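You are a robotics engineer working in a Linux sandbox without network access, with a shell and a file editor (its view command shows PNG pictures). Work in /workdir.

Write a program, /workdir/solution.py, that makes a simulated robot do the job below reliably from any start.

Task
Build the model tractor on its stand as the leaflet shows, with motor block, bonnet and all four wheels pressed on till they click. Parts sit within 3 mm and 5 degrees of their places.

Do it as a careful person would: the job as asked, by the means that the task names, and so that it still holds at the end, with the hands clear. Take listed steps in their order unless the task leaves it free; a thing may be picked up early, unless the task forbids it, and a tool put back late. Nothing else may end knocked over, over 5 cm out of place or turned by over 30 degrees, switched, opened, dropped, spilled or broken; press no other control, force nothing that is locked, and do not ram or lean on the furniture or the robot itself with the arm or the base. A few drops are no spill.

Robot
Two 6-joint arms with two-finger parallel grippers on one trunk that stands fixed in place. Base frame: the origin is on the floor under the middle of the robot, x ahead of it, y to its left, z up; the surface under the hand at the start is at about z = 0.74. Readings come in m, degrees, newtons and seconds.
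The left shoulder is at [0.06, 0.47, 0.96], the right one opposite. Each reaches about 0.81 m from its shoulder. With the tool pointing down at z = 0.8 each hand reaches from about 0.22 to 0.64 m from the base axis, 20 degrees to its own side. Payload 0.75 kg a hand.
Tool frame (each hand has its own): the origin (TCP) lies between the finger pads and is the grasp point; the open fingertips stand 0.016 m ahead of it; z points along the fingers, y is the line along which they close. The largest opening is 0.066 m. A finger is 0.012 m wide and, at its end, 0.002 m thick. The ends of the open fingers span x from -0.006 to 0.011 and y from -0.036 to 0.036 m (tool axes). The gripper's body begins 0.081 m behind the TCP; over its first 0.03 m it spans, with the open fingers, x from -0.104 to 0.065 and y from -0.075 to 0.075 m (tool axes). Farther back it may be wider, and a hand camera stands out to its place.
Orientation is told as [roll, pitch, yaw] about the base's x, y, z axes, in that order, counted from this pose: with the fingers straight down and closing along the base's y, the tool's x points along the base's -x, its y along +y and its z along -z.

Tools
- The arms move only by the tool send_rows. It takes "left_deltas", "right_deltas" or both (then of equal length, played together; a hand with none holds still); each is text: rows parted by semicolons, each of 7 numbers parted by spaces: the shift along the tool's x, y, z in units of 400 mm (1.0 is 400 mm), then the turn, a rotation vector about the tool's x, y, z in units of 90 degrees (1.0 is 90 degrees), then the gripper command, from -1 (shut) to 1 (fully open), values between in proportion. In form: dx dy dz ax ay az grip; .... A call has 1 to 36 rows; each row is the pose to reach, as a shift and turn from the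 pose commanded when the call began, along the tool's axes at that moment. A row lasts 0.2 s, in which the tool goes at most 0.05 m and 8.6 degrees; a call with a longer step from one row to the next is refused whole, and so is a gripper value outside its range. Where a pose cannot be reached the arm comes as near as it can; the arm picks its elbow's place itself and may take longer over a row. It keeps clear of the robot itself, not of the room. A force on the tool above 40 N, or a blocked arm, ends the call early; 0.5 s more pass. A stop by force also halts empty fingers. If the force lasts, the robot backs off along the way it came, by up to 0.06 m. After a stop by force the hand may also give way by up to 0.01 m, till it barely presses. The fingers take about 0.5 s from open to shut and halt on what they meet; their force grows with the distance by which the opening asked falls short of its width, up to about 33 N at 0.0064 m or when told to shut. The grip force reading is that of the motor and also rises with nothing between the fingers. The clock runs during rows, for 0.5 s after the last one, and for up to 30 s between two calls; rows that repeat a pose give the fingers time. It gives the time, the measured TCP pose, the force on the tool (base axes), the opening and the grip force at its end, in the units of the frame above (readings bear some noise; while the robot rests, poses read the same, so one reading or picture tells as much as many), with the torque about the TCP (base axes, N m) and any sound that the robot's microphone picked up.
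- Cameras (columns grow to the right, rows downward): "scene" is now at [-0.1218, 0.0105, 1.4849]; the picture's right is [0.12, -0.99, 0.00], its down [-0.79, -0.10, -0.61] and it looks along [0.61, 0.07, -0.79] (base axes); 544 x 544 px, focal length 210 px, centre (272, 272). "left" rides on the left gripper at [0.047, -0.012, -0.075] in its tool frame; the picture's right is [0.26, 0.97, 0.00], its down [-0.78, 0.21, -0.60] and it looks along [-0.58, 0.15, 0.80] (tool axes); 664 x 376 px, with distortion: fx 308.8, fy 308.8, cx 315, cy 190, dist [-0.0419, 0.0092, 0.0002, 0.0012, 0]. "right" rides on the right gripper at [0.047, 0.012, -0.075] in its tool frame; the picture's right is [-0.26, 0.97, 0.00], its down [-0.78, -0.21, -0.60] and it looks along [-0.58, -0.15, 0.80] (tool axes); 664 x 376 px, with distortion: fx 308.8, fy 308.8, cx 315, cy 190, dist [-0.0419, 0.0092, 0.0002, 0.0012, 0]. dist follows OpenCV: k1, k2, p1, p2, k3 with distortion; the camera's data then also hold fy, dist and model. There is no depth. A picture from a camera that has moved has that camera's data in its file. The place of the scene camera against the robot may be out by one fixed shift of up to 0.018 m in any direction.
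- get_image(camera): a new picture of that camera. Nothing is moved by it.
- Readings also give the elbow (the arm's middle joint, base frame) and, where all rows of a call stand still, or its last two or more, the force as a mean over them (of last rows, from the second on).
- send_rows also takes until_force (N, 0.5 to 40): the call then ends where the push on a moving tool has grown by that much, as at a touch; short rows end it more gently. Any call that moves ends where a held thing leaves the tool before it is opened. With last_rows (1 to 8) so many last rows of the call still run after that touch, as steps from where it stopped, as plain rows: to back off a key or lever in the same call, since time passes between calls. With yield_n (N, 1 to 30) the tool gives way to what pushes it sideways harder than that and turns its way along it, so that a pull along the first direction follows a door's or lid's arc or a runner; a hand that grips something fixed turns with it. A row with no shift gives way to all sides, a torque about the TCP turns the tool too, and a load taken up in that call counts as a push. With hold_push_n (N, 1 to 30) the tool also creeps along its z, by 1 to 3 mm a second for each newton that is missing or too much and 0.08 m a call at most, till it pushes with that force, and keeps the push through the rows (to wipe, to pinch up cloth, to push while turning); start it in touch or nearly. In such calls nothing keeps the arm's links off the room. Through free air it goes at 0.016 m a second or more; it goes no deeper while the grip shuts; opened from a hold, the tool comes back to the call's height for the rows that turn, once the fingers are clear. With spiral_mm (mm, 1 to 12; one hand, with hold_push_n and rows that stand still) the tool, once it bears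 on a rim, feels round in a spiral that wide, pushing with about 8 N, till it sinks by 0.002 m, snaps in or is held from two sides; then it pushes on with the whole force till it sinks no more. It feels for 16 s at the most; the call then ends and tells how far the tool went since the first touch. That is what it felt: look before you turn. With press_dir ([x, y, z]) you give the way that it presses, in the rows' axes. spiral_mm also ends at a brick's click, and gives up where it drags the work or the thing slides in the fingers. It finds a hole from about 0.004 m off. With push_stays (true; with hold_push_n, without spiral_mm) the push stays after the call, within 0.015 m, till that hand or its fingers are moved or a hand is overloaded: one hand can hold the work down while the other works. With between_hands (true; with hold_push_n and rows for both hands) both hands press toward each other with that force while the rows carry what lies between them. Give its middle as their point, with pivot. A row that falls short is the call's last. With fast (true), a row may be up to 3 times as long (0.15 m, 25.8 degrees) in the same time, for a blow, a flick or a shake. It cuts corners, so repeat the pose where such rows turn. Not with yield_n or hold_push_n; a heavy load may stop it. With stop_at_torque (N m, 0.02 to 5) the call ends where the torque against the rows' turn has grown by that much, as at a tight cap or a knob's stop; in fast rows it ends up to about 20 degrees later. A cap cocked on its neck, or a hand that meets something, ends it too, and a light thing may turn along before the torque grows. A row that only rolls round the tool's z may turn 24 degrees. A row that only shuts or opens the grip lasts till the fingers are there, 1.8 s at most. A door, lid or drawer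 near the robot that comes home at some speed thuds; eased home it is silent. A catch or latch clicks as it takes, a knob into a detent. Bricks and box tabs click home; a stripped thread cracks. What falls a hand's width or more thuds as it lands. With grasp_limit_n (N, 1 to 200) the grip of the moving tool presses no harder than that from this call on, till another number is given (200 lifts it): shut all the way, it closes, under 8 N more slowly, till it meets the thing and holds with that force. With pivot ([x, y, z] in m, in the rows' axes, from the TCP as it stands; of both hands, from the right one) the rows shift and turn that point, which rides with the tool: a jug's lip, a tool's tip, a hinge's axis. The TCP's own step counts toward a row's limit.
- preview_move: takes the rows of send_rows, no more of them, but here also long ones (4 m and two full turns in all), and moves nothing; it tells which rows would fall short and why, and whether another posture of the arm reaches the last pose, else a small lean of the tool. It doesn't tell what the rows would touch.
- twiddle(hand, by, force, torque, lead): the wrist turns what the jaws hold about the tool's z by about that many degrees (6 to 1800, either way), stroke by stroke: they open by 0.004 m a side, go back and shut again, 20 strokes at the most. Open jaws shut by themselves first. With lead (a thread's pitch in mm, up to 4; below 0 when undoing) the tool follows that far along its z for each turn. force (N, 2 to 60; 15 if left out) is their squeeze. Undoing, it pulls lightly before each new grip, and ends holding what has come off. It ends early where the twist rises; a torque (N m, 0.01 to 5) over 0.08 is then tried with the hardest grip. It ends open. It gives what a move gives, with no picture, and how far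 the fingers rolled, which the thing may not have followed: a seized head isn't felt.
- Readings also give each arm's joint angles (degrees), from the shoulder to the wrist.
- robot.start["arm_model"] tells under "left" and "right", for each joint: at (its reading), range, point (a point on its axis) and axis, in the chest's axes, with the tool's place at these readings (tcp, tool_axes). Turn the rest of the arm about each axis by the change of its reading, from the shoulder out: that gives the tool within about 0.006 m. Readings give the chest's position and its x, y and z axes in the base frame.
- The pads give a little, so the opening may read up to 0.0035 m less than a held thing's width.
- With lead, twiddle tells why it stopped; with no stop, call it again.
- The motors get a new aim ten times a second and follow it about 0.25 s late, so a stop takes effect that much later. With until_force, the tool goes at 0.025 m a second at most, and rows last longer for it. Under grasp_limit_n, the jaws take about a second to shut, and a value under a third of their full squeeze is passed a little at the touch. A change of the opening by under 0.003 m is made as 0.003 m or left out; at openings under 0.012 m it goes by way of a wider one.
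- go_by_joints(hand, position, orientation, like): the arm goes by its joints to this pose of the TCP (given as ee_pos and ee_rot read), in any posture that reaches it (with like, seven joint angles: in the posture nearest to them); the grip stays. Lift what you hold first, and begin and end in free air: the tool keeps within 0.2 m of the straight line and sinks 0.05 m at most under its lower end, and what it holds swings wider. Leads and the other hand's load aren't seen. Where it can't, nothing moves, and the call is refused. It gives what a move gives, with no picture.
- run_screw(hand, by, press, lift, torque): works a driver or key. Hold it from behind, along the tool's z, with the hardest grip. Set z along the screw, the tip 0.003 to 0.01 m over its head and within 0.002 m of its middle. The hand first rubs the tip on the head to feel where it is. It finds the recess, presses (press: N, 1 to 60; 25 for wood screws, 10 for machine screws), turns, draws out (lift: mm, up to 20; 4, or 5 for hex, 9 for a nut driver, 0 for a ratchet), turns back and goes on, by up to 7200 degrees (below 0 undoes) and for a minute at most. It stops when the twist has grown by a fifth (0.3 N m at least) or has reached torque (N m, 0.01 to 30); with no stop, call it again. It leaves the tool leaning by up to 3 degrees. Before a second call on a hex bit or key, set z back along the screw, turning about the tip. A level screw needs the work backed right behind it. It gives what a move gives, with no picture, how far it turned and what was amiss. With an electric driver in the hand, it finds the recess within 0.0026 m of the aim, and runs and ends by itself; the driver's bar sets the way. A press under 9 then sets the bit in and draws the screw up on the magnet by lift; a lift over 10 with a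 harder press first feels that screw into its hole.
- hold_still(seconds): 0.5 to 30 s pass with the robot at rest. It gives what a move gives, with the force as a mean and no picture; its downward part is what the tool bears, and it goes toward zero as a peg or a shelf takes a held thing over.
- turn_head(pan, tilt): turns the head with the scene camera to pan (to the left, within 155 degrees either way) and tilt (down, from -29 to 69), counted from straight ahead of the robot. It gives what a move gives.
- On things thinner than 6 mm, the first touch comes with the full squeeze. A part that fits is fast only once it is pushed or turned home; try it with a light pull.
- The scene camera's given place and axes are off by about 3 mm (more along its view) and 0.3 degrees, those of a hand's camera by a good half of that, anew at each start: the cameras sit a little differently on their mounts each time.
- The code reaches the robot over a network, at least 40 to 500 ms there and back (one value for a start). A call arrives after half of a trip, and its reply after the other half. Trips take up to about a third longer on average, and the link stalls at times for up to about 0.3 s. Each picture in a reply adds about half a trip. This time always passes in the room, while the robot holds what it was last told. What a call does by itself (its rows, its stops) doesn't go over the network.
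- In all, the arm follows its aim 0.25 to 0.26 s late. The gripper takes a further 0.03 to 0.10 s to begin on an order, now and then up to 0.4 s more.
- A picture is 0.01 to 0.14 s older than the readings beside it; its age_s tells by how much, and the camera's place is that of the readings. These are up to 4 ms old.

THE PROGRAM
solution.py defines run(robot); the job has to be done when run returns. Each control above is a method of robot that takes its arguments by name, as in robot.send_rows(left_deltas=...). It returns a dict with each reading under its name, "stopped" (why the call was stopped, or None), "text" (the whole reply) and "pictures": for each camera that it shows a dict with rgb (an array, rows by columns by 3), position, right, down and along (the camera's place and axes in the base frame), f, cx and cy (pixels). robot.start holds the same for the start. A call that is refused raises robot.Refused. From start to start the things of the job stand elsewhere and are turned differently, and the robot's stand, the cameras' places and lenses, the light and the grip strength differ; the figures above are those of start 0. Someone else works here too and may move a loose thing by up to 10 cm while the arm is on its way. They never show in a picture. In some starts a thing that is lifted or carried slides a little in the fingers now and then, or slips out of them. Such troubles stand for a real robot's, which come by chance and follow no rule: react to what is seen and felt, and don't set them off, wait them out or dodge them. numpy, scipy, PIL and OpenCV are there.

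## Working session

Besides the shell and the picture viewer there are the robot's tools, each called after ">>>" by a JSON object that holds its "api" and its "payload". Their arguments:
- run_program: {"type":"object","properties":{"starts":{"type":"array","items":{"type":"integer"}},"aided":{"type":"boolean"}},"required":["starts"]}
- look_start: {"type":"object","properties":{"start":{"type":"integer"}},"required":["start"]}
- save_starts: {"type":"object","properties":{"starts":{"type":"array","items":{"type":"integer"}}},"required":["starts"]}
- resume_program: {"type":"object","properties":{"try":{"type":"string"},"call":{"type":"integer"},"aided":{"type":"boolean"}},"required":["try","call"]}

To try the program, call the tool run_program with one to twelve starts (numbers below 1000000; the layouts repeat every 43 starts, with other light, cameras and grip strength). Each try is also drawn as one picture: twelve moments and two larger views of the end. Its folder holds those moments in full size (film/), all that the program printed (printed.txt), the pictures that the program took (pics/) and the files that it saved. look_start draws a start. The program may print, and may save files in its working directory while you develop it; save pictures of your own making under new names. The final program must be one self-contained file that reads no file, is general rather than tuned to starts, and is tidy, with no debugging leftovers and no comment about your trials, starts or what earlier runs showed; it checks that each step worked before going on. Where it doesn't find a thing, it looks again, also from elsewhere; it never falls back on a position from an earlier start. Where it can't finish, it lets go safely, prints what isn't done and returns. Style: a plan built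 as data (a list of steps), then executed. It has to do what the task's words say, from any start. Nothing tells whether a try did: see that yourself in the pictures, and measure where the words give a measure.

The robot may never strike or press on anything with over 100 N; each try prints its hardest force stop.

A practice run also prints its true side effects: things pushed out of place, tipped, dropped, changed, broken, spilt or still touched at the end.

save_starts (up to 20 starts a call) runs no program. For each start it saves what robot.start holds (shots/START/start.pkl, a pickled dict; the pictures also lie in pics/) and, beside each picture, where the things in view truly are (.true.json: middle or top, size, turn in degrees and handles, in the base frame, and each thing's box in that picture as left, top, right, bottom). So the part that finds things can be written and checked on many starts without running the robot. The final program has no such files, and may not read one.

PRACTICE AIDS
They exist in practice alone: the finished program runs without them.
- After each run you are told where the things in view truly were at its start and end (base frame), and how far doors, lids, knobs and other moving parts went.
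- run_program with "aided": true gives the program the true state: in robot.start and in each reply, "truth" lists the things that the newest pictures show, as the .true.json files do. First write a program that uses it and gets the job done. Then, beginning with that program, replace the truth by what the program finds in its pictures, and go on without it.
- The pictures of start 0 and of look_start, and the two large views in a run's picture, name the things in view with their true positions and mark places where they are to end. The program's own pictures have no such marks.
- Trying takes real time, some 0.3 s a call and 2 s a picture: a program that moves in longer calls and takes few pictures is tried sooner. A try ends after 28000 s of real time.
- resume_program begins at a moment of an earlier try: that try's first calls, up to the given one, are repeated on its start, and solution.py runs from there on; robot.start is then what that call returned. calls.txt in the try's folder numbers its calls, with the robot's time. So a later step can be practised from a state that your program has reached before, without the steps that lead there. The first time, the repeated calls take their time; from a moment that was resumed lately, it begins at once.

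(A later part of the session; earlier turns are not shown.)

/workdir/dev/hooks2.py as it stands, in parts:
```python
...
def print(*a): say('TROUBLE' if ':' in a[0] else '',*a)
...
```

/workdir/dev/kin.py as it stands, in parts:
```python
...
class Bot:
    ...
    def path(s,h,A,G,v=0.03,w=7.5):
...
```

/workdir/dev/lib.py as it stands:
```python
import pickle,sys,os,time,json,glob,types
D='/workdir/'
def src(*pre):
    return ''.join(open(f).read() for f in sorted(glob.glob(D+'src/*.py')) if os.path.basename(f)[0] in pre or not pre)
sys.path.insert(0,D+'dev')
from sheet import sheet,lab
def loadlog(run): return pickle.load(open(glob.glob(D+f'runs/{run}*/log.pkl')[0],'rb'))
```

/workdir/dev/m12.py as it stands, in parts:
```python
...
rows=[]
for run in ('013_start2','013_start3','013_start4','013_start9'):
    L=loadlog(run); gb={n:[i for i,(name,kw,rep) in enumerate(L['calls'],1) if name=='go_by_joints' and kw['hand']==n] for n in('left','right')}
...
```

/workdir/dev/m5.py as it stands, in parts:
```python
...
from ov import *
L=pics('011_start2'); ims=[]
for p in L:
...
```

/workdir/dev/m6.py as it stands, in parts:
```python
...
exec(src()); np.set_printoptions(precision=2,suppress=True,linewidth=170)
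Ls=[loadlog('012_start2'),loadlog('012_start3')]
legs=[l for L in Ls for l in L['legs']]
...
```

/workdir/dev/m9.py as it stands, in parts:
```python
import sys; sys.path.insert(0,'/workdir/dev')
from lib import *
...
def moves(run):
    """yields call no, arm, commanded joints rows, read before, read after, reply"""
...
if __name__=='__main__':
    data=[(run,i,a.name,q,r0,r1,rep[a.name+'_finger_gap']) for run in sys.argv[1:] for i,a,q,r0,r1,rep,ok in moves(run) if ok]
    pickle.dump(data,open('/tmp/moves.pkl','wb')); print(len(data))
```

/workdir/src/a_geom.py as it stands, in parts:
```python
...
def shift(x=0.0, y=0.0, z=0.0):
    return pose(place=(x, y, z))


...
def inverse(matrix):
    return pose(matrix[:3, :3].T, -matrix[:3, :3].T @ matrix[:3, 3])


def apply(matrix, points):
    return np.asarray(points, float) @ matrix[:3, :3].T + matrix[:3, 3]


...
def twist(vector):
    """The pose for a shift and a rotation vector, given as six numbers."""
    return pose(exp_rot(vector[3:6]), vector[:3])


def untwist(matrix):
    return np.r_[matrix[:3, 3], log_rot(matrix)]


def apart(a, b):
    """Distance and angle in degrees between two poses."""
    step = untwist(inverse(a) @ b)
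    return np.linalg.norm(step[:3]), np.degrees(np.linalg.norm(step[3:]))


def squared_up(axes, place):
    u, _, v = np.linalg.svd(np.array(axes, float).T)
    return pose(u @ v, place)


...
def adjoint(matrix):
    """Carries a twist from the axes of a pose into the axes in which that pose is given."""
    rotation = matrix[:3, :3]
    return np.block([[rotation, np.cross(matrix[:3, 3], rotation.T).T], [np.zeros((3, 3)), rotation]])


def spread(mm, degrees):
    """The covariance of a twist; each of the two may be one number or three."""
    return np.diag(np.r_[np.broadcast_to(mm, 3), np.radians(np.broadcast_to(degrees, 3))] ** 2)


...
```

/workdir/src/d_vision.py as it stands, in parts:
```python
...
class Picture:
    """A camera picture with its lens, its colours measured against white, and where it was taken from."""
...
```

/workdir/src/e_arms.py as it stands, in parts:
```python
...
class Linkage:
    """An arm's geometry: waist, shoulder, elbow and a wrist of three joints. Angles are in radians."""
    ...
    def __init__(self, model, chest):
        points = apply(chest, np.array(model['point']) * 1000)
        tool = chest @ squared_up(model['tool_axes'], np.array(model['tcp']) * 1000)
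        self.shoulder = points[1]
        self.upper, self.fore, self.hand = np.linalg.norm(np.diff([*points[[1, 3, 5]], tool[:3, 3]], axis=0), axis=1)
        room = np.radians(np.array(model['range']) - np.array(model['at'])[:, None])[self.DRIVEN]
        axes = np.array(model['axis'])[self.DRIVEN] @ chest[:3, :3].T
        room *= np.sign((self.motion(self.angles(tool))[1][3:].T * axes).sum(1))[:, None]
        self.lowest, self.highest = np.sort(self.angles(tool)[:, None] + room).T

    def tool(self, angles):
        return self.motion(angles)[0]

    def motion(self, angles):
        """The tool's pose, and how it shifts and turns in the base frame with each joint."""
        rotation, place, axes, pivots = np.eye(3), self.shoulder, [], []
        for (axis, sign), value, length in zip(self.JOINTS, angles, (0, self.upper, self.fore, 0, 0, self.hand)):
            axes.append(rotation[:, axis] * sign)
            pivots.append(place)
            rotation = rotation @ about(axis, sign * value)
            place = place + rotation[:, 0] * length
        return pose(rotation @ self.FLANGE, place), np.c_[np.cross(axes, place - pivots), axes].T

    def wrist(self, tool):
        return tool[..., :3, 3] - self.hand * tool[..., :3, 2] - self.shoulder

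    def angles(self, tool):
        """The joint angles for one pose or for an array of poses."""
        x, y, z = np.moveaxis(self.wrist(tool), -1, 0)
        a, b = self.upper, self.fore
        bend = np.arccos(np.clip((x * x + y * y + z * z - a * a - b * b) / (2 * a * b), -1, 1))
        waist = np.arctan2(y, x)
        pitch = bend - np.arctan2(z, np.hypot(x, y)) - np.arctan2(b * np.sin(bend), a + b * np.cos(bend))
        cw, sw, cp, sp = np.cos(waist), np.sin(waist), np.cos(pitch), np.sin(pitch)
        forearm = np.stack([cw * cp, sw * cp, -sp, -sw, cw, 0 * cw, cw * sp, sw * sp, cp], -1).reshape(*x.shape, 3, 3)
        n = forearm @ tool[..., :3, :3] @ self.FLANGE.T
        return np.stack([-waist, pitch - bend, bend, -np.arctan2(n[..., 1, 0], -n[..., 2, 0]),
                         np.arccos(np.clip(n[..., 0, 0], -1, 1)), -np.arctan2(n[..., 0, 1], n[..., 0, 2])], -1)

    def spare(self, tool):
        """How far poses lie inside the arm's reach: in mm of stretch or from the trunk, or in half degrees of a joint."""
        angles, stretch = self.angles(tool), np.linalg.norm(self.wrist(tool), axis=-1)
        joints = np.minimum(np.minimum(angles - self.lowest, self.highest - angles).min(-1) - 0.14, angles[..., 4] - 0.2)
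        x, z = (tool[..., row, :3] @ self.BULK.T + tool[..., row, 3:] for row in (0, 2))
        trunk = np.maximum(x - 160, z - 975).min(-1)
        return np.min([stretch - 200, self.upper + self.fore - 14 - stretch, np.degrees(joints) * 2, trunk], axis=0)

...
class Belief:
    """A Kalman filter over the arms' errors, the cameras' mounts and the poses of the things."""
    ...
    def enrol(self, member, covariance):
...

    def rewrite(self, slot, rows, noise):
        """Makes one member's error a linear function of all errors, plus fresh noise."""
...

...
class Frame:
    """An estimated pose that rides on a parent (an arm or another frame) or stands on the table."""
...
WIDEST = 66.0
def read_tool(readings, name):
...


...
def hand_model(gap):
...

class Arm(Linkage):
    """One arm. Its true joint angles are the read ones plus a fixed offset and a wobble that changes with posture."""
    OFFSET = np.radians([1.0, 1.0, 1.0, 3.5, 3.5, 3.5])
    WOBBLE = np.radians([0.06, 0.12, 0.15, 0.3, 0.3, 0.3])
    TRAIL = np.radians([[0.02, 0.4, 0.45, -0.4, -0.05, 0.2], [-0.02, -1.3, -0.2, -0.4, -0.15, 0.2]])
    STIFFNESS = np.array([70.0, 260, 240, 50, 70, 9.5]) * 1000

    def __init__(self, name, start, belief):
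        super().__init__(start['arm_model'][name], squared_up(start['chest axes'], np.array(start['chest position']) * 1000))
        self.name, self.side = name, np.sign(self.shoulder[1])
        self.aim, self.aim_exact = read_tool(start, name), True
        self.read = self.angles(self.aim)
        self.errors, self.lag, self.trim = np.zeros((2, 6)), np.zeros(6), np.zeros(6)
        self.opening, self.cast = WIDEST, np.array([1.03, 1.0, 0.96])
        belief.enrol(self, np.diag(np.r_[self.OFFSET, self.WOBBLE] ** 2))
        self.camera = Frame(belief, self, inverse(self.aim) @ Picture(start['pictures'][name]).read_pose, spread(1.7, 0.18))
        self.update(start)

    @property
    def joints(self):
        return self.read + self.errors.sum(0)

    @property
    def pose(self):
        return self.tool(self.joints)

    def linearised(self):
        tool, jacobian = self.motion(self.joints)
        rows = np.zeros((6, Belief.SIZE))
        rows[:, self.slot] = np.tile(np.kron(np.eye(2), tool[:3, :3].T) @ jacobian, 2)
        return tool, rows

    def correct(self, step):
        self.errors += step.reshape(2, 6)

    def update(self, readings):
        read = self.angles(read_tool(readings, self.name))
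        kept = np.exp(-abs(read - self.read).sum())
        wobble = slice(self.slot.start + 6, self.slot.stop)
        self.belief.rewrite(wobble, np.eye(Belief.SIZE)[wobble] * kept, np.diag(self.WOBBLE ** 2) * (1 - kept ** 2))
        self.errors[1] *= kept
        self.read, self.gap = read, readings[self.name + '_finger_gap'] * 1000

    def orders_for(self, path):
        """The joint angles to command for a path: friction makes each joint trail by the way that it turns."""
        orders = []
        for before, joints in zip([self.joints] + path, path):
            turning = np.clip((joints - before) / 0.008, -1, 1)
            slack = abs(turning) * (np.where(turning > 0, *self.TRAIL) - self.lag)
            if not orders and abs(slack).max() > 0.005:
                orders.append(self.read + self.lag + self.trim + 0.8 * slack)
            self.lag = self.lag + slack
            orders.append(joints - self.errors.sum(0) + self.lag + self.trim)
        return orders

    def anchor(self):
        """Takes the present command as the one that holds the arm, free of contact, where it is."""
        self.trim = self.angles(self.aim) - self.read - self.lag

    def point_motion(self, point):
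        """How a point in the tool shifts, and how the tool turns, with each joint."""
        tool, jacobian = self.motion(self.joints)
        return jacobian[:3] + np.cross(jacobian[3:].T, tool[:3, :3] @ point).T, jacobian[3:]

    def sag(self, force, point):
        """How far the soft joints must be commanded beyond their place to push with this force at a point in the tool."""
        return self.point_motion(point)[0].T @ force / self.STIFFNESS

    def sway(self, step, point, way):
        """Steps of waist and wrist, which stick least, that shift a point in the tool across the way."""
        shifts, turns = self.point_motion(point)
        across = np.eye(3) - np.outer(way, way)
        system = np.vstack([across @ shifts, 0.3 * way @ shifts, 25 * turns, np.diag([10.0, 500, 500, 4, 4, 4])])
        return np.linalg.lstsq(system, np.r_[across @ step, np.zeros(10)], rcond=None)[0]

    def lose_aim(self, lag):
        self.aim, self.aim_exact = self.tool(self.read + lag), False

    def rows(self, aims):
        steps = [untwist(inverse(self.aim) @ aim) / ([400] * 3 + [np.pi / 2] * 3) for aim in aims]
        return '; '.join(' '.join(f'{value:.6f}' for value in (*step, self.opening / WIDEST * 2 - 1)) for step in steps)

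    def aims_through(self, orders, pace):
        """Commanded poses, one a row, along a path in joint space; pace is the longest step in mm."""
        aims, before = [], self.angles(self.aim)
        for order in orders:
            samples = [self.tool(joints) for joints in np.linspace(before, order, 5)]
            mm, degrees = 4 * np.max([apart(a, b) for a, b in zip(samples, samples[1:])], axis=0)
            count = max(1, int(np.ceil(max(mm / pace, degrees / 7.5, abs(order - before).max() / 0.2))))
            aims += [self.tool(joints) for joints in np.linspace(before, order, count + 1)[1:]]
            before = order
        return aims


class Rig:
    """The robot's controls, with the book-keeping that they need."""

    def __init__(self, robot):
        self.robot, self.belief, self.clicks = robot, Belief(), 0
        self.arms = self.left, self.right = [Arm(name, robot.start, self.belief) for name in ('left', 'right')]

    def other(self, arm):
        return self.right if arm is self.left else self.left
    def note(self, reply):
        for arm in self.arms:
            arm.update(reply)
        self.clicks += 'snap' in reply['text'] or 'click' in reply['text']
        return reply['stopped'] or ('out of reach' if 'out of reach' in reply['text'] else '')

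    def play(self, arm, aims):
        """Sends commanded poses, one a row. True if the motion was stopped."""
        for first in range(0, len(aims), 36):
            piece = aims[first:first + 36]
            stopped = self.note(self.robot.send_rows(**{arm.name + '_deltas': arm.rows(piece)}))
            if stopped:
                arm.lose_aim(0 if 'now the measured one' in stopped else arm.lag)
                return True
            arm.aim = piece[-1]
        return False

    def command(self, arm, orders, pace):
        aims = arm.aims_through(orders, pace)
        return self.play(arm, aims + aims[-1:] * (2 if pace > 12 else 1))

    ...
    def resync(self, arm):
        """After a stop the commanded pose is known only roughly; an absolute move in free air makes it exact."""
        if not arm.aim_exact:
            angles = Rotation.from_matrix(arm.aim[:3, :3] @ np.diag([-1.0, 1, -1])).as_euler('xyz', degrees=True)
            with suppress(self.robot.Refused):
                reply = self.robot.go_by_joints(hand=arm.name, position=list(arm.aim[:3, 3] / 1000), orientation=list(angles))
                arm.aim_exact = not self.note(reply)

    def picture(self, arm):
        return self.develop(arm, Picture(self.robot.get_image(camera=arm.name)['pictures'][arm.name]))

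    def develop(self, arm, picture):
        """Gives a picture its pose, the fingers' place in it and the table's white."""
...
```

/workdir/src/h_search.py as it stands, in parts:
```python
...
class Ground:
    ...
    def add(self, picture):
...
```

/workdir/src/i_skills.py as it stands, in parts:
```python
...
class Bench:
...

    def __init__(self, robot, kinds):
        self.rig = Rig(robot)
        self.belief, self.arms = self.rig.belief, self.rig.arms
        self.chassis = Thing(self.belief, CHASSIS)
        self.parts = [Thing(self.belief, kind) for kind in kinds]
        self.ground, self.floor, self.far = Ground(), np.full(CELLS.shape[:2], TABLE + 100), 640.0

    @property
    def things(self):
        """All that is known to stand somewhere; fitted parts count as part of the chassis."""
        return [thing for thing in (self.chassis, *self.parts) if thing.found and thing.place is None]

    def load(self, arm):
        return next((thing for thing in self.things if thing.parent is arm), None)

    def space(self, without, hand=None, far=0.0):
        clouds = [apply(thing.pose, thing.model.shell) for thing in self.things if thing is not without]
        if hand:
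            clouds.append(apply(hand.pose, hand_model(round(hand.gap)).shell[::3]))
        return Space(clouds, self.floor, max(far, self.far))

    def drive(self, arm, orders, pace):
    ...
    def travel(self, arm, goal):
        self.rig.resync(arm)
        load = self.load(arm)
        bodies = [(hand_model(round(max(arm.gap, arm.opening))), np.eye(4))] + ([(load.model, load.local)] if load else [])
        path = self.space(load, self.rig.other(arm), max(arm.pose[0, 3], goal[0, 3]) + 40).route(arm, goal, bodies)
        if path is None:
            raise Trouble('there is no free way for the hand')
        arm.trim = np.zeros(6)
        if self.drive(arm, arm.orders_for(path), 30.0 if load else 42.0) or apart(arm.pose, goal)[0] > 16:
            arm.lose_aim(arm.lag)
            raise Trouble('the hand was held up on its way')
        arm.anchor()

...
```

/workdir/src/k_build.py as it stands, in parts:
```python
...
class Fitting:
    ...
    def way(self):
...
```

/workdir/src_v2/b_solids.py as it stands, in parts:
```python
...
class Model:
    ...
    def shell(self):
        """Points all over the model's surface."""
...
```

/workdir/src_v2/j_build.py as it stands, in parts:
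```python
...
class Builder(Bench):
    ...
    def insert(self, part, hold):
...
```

```bash
cd /workdir; export OMP_NUM_THREADS=1 OPENBLAS_NUM_THREADS=1; cat > dev/m13.py <<'E'
import sys; sys.path.insert(0,'/workdir/dev')
from m9 import *
np.set_printoptions(precision=0)
near=[]
for run in ('011_start2','011_start3','011_start4','012_start2','012_start3','013_start2','013_start3','013_start4','013_start9'):
    for i,a,q,r0,r1,rep,ok in moves(run):
        T=read_tool(rep,a.name); c=apply(T,a.BULK); on='left' if a.name=='right' else 'right'; O=read_tool(rep,on)
        if 'would meet' in rep['text']:
            l=[x for x in rep['text'].split('\n') if 'would meet' in x][0]
            A=hand_model(round(rep[a.name+'_finger_gap']*1000)); Bm=hand_model(round(rep[on+'_finger_gap']*1000))
            from scipy.spatial import cKDTree
            dd,ii=cKDTree(apply(O,Bm.shell)).query(apply(T,A.shell)); k=dd.argmin()
            print(run[2:],i,a.name[0],l[l.find('(row'):][:70].replace('the arm would meet',''),'n',len(q)-1,'tcp',T[:3,3],'z',T[:3,2].round(1)*10,'x',T[:3,0].round(1)*10,'minx',c[c[:,0].argmin()],'hands %.0f'%dd[k],*((A.shell[k],Bm.shell[ii[k]]) if 'other' in l else ()))
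        elif ok:
            low=c[c[:,2]<1000]
            if len(low): near.append((low[low[:,0].argmin()],run[2:],i,a.name[0],T[:3,3]))
seen=set()
for n in sorted(near,key=lambda n:n[0][0]):
    k=tuple((n[0]//40).tolist())
    if k not in seen and len(seen)<12: print(*n)
    seen.add(k)
E
python3 dev/m13.py | cut -c1-230 | awk '!s[$1 $3 $8 $9 $NF]++' | head -40
```

```text
1_start2 188 l (row 1:  the robot's body; short by 0.004 m and 2.0  n 2 tcp [314.   1. 836.] z [ 7.  0. -7.] x [ 7. -1.  7.] minx [118. -44. 978.] hands 17
1_start2 199 l (row 1:  the robot's body; short by 0.003 m and 1.0  n 2 tcp [311.  -1. 836.] z [ 7.  0. -7.] x [ 7. -1.  7.] minx [117. -45. 980.] hands 16
1_start2 210 l (row 1:  the robot's body; short by 0.004 m and 1.0  n 2 tcp [316.   1. 835.] z [ 7.  0. -7.] x [ 7. -0.  7.] minx [123. -43. 980.] hands 19
1_start2 212 l (row 1:  the robot's body; short by 0.004 m and 1.0  n 2 tcp [316.   1. 835.] z [ 7.  0. -7.] x [ 7. -0.  7.] minx [123. -43. 980.] hands 18
1_start2 215 l (row 1:  the robot's body; short by 0.003 m and 1.0  n 2 tcp [315.  -3. 836.] z [ 7.  0. -7.] x [ 7. -1.  7.] minx [120. -47. 979.] hands 15
1_start3 387 l (row 11:  the other arm; short by 0.004 m and 0.0 de n 16 tcp [397. -17. 810.] z [-2. -3. -9.] x [ -0. -10.   3.] minx [331. -27. 899.] hands 1 [ 68.  21. -60.] [  5. -41.  -3.]
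1_start3 388 l (row 1:  the other arm; short by 0.004 m and 1.0 deg n 13 tcp [396. -19. 812.] z [-2. -3. -9.] x [ -0. -10.   3.] minx [329. -28. 900.] hands 1 [ 65.  23. -71.] [ -3. -37. -11.]
1_start3 389 l (row 1:  the other arm; short by 0.005 m and 1.0 deg n 8 tcp [396. -20. 812.] z [-2. -3. -9.] x [ -0. -10.   3.] minx [329. -29. 900.] hands 1 [ 68.  26. -60.] [  9. -37.  -7.]
3_start2 531 r (row 25:  the robot's body; short by 0.021 m and 1.0 n 27 tcp [ 244. -109.  793.] z [-0.  7. -7.] x [0. 7. 7.] minx [ 167. -184.  820.] hands 53
3_start3 423 l (row 2:  the other arm; short by 0.007 m and 1.0 deg n 21 tcp [291.  -7. 842.] z [ -0.  -0. -10.] x [-10.   1.   0.] minx [223. -30. 905.] hands 1 [  36.  -78. -133.] [-63.  11. -83.]
3_start9 314 r (row 6:  the other arm; short by 0.004 m and 0.0 deg n 7 tcp [396. -68. 841.] z [ -0.  -0. -10.] x [-10.   1.   0.] minx [327. -84. 903.] hands 1 [  38.   38. -162.] [-103.  -25.  -83.]
3_start9 316 r (row 1:  the other arm; short by 0.005 m and 1.0 deg n 24 tcp [397. -68. 841.] z [ -0.  -0. -10.] x [-10.   1.   0.] minx [327. -83. 903.] hands 1 [  37.   31. -163.] [-108.  -23.  -81.]
3_start9 500 r (row 25:  the robot's body; short by 0.019 m and 1.0 n 27 tcp [ 246. -122.  793.] z [-0.  7. -7.] x [0. 7. 7.] minx [ 169. -197.  820.] hands 45
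3_start9 545 r (row 25:  the robot's body; short by 0.018 m and 1.0 n 27 tcp [ 246. -123.  793.] z [-0.  7. -7.] x [0. 7. 7.] minx [ 169. -198.  820.] hands 28
[119. -43. 987.] 1_start2 183 l [314.   2. 845.]
[124. 119. 991.] 1_start3 320 l [209. 128. 920.]
[ 126. -134.  991.] 3_start2 823 r [ 211. -141.  921.]
[ 137. -216.  990.] 3_start2 955 r [ 219. -238.  919.]
[137. 399. 999.] 3_start2 812 l [208. 404. 937.]
[ 137. -391.  999.] 3_start2 925 r [ 211. -400.  939.]
[139. 252. 991.] 3_start9 982 l [222. 281. 923.]
[ 142. -306.  998.] 3_start2 582 r [ 209. -279.  937.]
[144. 402. 999.] 3_start4 52 l [219. 412. 942.]
[147. 175. 997.] 3_start4 1276 l [275. 122. 917.]
[ 150. -165.  990.] 3_start2 367 r [ 234. -182.  919.]
[ 150. -244.  979.] 1_start3 39 r [ 234. -269.  910.]
```

View /workdir/start0/pics/000_scene.png

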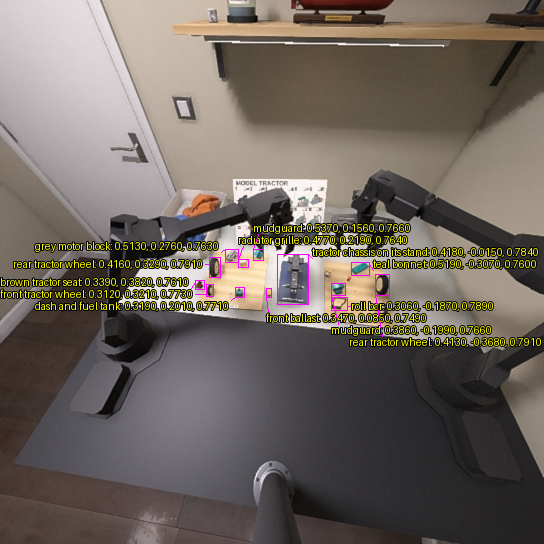

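```bash
cd /workdir; rm -rf src_v3; cp -r src src_v3; python3 - <<'E'
import re
def sub(f,a,b,n=1):
    s=open(f).read(); assert s.count(a)>=1,(f,a); open(f,'w').write(s.replace(a,b) if n==0 else s.replace(a,b,n))
f='src/e_arms.py'
sub(f,'''        self.shoulder = points[1]
''','''        self.base = shift(*points[1])
''')
sub(f,'''    def tool(self, angles):
        return self.motion(angles)[0]
''','''    @property
    def shoulder(self):
        return self.base[:3, 3]

    def tool(self, angles):
        return self.motion(angles)[0]
''')
sub(f,"rotation, place, axes, pivots = np.eye(3), self.shoulder, [], []","rotation, place, axes, pivots = self.base[:3, :3], self.shoulder, [], []")
sub(f,"return tool[..., :3, 3] - self.hand * tool[..., :3, 2] - self.shoulder","return (tool[..., :3, 3] - self.hand * tool[..., :3, 2] - self.shoulder) @ self.base[:3, :3]")
sub(f,"n = forearm @ tool[..., :3, :3] @ self.FLANGE.T","n = forearm @ self.base[:3, :3].T @ tool[..., :3, :3] @ self.FLANGE.T")
sub(f,'''in mm of stretch or from the trunk, or in half degrees of a joint."""''','''in mm of stretch or from its platform, or in half degrees of a joint."""''')
sub(f,'''        trunk = np.maximum(x - 160, z - 975).min(-1)
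        return np.min([stretch - 200, self.upper + self.fore - 14 - stretch, np.degrees(joints) * 2, trunk], axis=0)''',
'''        platform = np.maximum(x - 190, z - 900).min(-1)
        return np.min([stretch - 200, self.upper + self.fore - 14 - stretch, np.degrees(joints) * 2, platform], axis=0)''')
a=open(f).read(); i=a.index('class Arm(Linkage):'); j=a.index('class Rig:')
new='''class Arm(Linkage):
    """One arm as it truly stands: its base is a little off, and its joint angles are the read ones plus a fixed
    offset and a wobble that changes with posture. Readings and commands count in the nominal linkage."""
    OFFSET = np.radians([1.0, 1.0, 1.0, 3.5, 3.5, 3.5])
    WOBBLE = np.radians([0.04, 0.08, 0.1, 0.18, 0.18, 0.18])
    BASE = np.r_[4.0, 2.5, 1.5, np.radians([0.3, 0.5, 0.1])]
    STIFFNESS = np.array([70.0, 260, 240, 50, 70, 9.5]) * 1000
    # By how much each joint trails its command: alone, and for each mm of the lever by which the hand weighs on it.
    DROOP = np.radians([[0, 0.23, -0.07, 0, 0, 0], [0, 0.0028, 0.00135, 0.007, 0.002, 0]])
    FRICTION = np.radians([[0.07, 0.09, 0.22, 0.13, 0.18, 0.16], [0, 0.0015, 0.0007, 0, 0, 0]])

    def __init__(self, name, start, belief):
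        geometry = start['arm_model'][name], squared_up(start['chest axes'], np.array(start['chest position']) * 1000)
        super().__init__(*geometry)
        self.nominal, self.name, self.side = Linkage(*geometry), name, np.sign(self.shoulder[1])
        self.aim, self.aim_exact = read_tool(start, name), False
        self.read, self.gap = self.nominal.angles(self.aim), start[name + '_finger_gap'] * 1000
        self.errors, self.sense, self.trim = np.zeros((2, 6)), np.zeros(6), np.zeros(6)
        self.opening, self.cast = WIDEST, np.array([1.03, 1.0, 0.96])
        belief.enrol(self, np.diag(np.r_[self.OFFSET, self.WOBBLE, self.BASE] ** 2))
        self.mount = inverse(self.aim) @ Picture(start['pictures'][name]).read_pose
        self.camera = Frame(belief, self, self.mount, spread(1.7, 0.18))

    @property
    def joints(self):
        return self.read + self.errors.sum(0)

    @property
    def pose(self):
        return self.tool(self.joints)

    def linearised(self):
        tool, jacobian = self.motion(self.joints)
        rows = np.zeros((6, Belief.SIZE))
        rows[:, self.slot] = np.c_[np.tile(np.kron(np.eye(2), tool[:3, :3].T) @ jacobian, 2), adjoint(inverse(tool) @ self.base)]
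        return tool, rows

    def correct(self, step):
        self.errors += step[:12].reshape(2, 6)
        self.base = self.base @ twist(step[12:])

    def update(self, tool):
        """Takes in a new reading of the tool's pose."""
        read = self.nominal.angles(tool)
        kept = np.exp(-abs(read - self.read).sum())
        wobble = slice(self.slot.start + 6, self.slot.start + 12)
        self.belief.rewrite(wobble, np.eye(Belief.SIZE)[wobble] * kept, np.diag(self.WOBBLE ** 2) * (1 - kept ** 2))
        self.errors[1] *= kept
        self.read = read

    def lag(self, joints):
        """How far the joints trail their commands in this posture, given the sense in which each last turned."""
        tool, jacobian = self.motion(joints)
        lever = jacobian[2] + np.cross(jacobian[3:].T, -120 * tool[:3, 2])[:, 2]
        return self.DROOP[0] + self.DROOP[1] * lever + self.sense * (self.FRICTION[0] + self.FRICTION[1] * abs(lever))

    def orders_for(self, path):
        """The joint angles to command for a path. A first order takes up the slack of joints that turn round."""
        orders = []
        for before, joints in zip([self.joints] + path, path):
            turning, lag = np.clip((joints - before) / 0.008, -1, 1), self.lag(before)
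            self.sense = self.sense + abs(turning) * (np.sign(turning) - self.sense)
            slack = self.lag(before) - lag
            if not orders and abs(slack).max() > 0.005:
                orders.append(self.read + lag + self.trim + 0.8 * slack)
            orders.append(joints - self.errors.sum(0) + self.lag(joints) + self.trim)
        return orders

    def anchor(self):
        """Takes the present command as the one that holds the arm, free of contact, where it is."""
        self.trim = self.nominal.angles(self.aim) - self.read - self.lag(self.joints)

    def point_motion(self, point):
        """How a point in the tool shifts, and how the tool turns, with each joint."""
        tool, jacobian = self.motion(self.joints)
        return jacobian[:3] + np.cross(jacobian[3:].T, tool[:3, :3] @ point).T, jacobian[3:]

    def sag(self, force, point):
        """How far the soft joints must be commanded beyond their place to push with this force at a point in the tool."""
        return self.point_motion(point)[0].T @ force / self.STIFFNESS

    def sway(self, step, point, way):
        """Steps of waist and wrist, which stick least, that shift a point in the tool across the way."""
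        shifts, turns = self.point_motion(point)
        across = np.eye(3) - np.outer(way, way)
        system = np.vstack([across @ shifts, 0.3 * way @ shifts, 25 * turns, np.diag([10.0, 500, 500, 4, 4, 4])])
        return np.linalg.lstsq(system, np.r_[across @ step, np.zeros(10)], rcond=None)[0]

    def lose_aim(self, trailing=True):
        self.aim, self.aim_exact = self.nominal.tool(self.read + trailing * self.lag(self.joints)), False

    def rows(self, aims):
        steps = [untwist(inverse(self.aim) @ aim) / ([400] * 3 + [np.pi / 2] * 3) for aim in aims]
        return '; '.join(' '.join(f'{value:.6f}' for value in (*step, self.opening / WIDEST * 2 - 1)) for step in steps)

    def aims_through(self, orders, pace):
        """Commanded poses, one a row, along a path in joint space; pace is the longest step in mm.
        A quick motion waits a row at each corner, so as not to cut it."""
        aims, before = [], self.nominal.angles(self.aim)
        for order in orders:
            samples = [self.nominal.tool(joints) for joints in np.linspace(before, order, 5)]
            mm, degrees = 4 * np.max([apart(a, b) for a, b in zip(samples, samples[1:])], axis=0)
            count = max(1, int(np.ceil(max(mm / pace, degrees / 7.5, abs(order - before).max() / 0.2))))
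            aims += [self.nominal.tool(joints) for joints in np.linspace(before, order, count + 1)[1:]]
            aims += aims[-1:] * int(mm / count > 14)
            before = order
        return aims


'''
open(f,'w').write(a[:i]+new+a[j:])
sub(f,'''            arm.update(reply)
''','''            arm.update(read_tool(reply, arm.name))
            arm.gap = reply[arm.name + '_finger_gap'] * 1000
''')
sub(f,"arm.lose_aim(0 if 'now the measured one' in stopped else arm.lag)","arm.lose_aim('now the measured one' not in stopped)")
sub(f,"return self.play(arm, aims + aims[-1:] * (2 if pace > 12 else 1))","return self.play(arm, aims + aims[-1:])")
sub(f,'''"""After a stop the commanded pose is known only roughly; an absolute move in free air makes it exact."""''','''"""At first and after a stop the commanded pose is known only roughly; an absolute move in free air makes it exact."""''')
sub(f,'''        return self.develop(arm, Picture(self.robot.get_image(camera=arm.name)['pictures'][arm.name]))
''','''        picture = Picture(self.robot.get_image(camera=arm.name)['pictures'][arm.name])
        arm.update(picture.read_pose @ inverse(arm.mount))
        return self.develop(arm, picture)
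''')
sub('src/i_skills.py',"arm.lose_aim(arm.lag)","arm.lose_aim()")
E
python3 - <<'E'
import pickle
s=pickle.load(open('/workdir/shots/2/start.pkl','rb')); p=s['pictures']['left']; print({k:v for k,v in p.items() if k!='rgb'}); print(s['left_ee_pos'],s['left_ee_rot'])
L=pickle.load(open('/workdir/runs/013_start2/log.pkl','rb')); 
for n,k,r in L['calls'][:700]:
    if n=='go_by_joints': print(k, r['time_s'], r['text'][:100].replace('\n','|'))
E
```

```text
{'position': array([0.2861, 0.1063, 1.0936]), 'right': array([-0.2544,  0.967 ,  0.0165]), 'down': array([0.7816, 0.1956, 0.5924]), 'along': array([ 0.5696,  0.1637, -0.8055]), 'f': 308.8, 'cx': 315.0, 'cy': 190.0, 'fy': 308.8, 'dist': array([-0.0419,  0.0092,  0.0002,  0.0012,  0.    ]), 'model': 'radial', 'age_s': 0.032}
[0.3319, 0.1197, 1.0174] [0.8, 0.6, -0.2]
{'hand': 'right', 'position': [np.float64(0.380274818729182), np.float64(-0.08567569445087721), np.float64(0.8396352713676032)], 'orientation': [np.float64(-5.151334628179898), np.float64(5.021425930488592), np.float64(-5.891707418318656)]} 971.2 time_s: 971.2|left_ee_pos: [0.2912, 0.3604, 1.0218]|left_ee_rot: [-2.4, 0.8, -22.3]|left_ft_force: [
{'hand': 'right', 'position': [np.float64(0.3821953436546244), np.float64(-0.1131557240875129), np.float64(0.8429679580603099)], 'orientation': [np.float64(-6.337696462950883), np.float64(7.526101315901716), np.float64(-7.92049970875782)]} 976.5 time_s: 976.5|left_ee_pos: [0.2912, 0.3603, 1.0219]|left_ee_rot: [-2.4, 0.8, -22.3]|left_ft_force: [
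{'hand': 'left', 'position': [np.float64(0.2899910469469074), np.float64(0.023275292027458146), np.float64(0.8431767517898799)], 'orientation': [np.float64(7.800790769083285), np.float64(-7.415366994271908), np.float64(80.28976080515002)]} 1528.0 time_s: 1528.0|left_ee_pos: [0.2853, 0.0281, 0.8284]|left_ee_rot: [9.2, -8.8, 79.8]|left_ft_force: [
{'hand': 'left', 'position': [np.float64(0.302658624098761), np.float64(0.0636711257286166), np.float64(0.809993202593985)], 'orientation': [np.float64(11.952778959249077), np.float64(-11.808823398898456), np.float64(79.92270799341296)]} 1532.0 time_s: 1532.0|left_ee_pos: [0.3004, 0.0637, 0.8075]|left_ee_rot: [12.3, -12.0, 79.6]|left_ft_force:
{'hand': 'left', 'position': [np.float64(0.29577465413842846), np.float64(0.06974342278948796), np.float64(0.8565074171670426)], 'orientation': [np.float64(2.2973281418761644), np.float64(-14.40351901854316), np.float64(14.588045379607564)]} 1546.0 time_s: 1546.0|left_ee_pos: [0.295, 0.0716, 0.8486]|left_ee_rot: [3.3, -14.0, 14.6]|left_ft_force: [
{'hand': 'right', 'position': [np.float64(0.29894360329205105), np.float64(-0.3570659650111213), np.float64(1.0270956548364962)], 'orientation': [np.float64(0.44210401267199156), np.float64(-1.6570934555484476), np.float64(19.843895899062062)]} 1566.3 time_s: 1566.3|left_ee_pos: [0.2894, 0.3623, 1.0196]|left_ee_rot: [-1.9, 1.9, -22.1]|left_ft_force: 
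```

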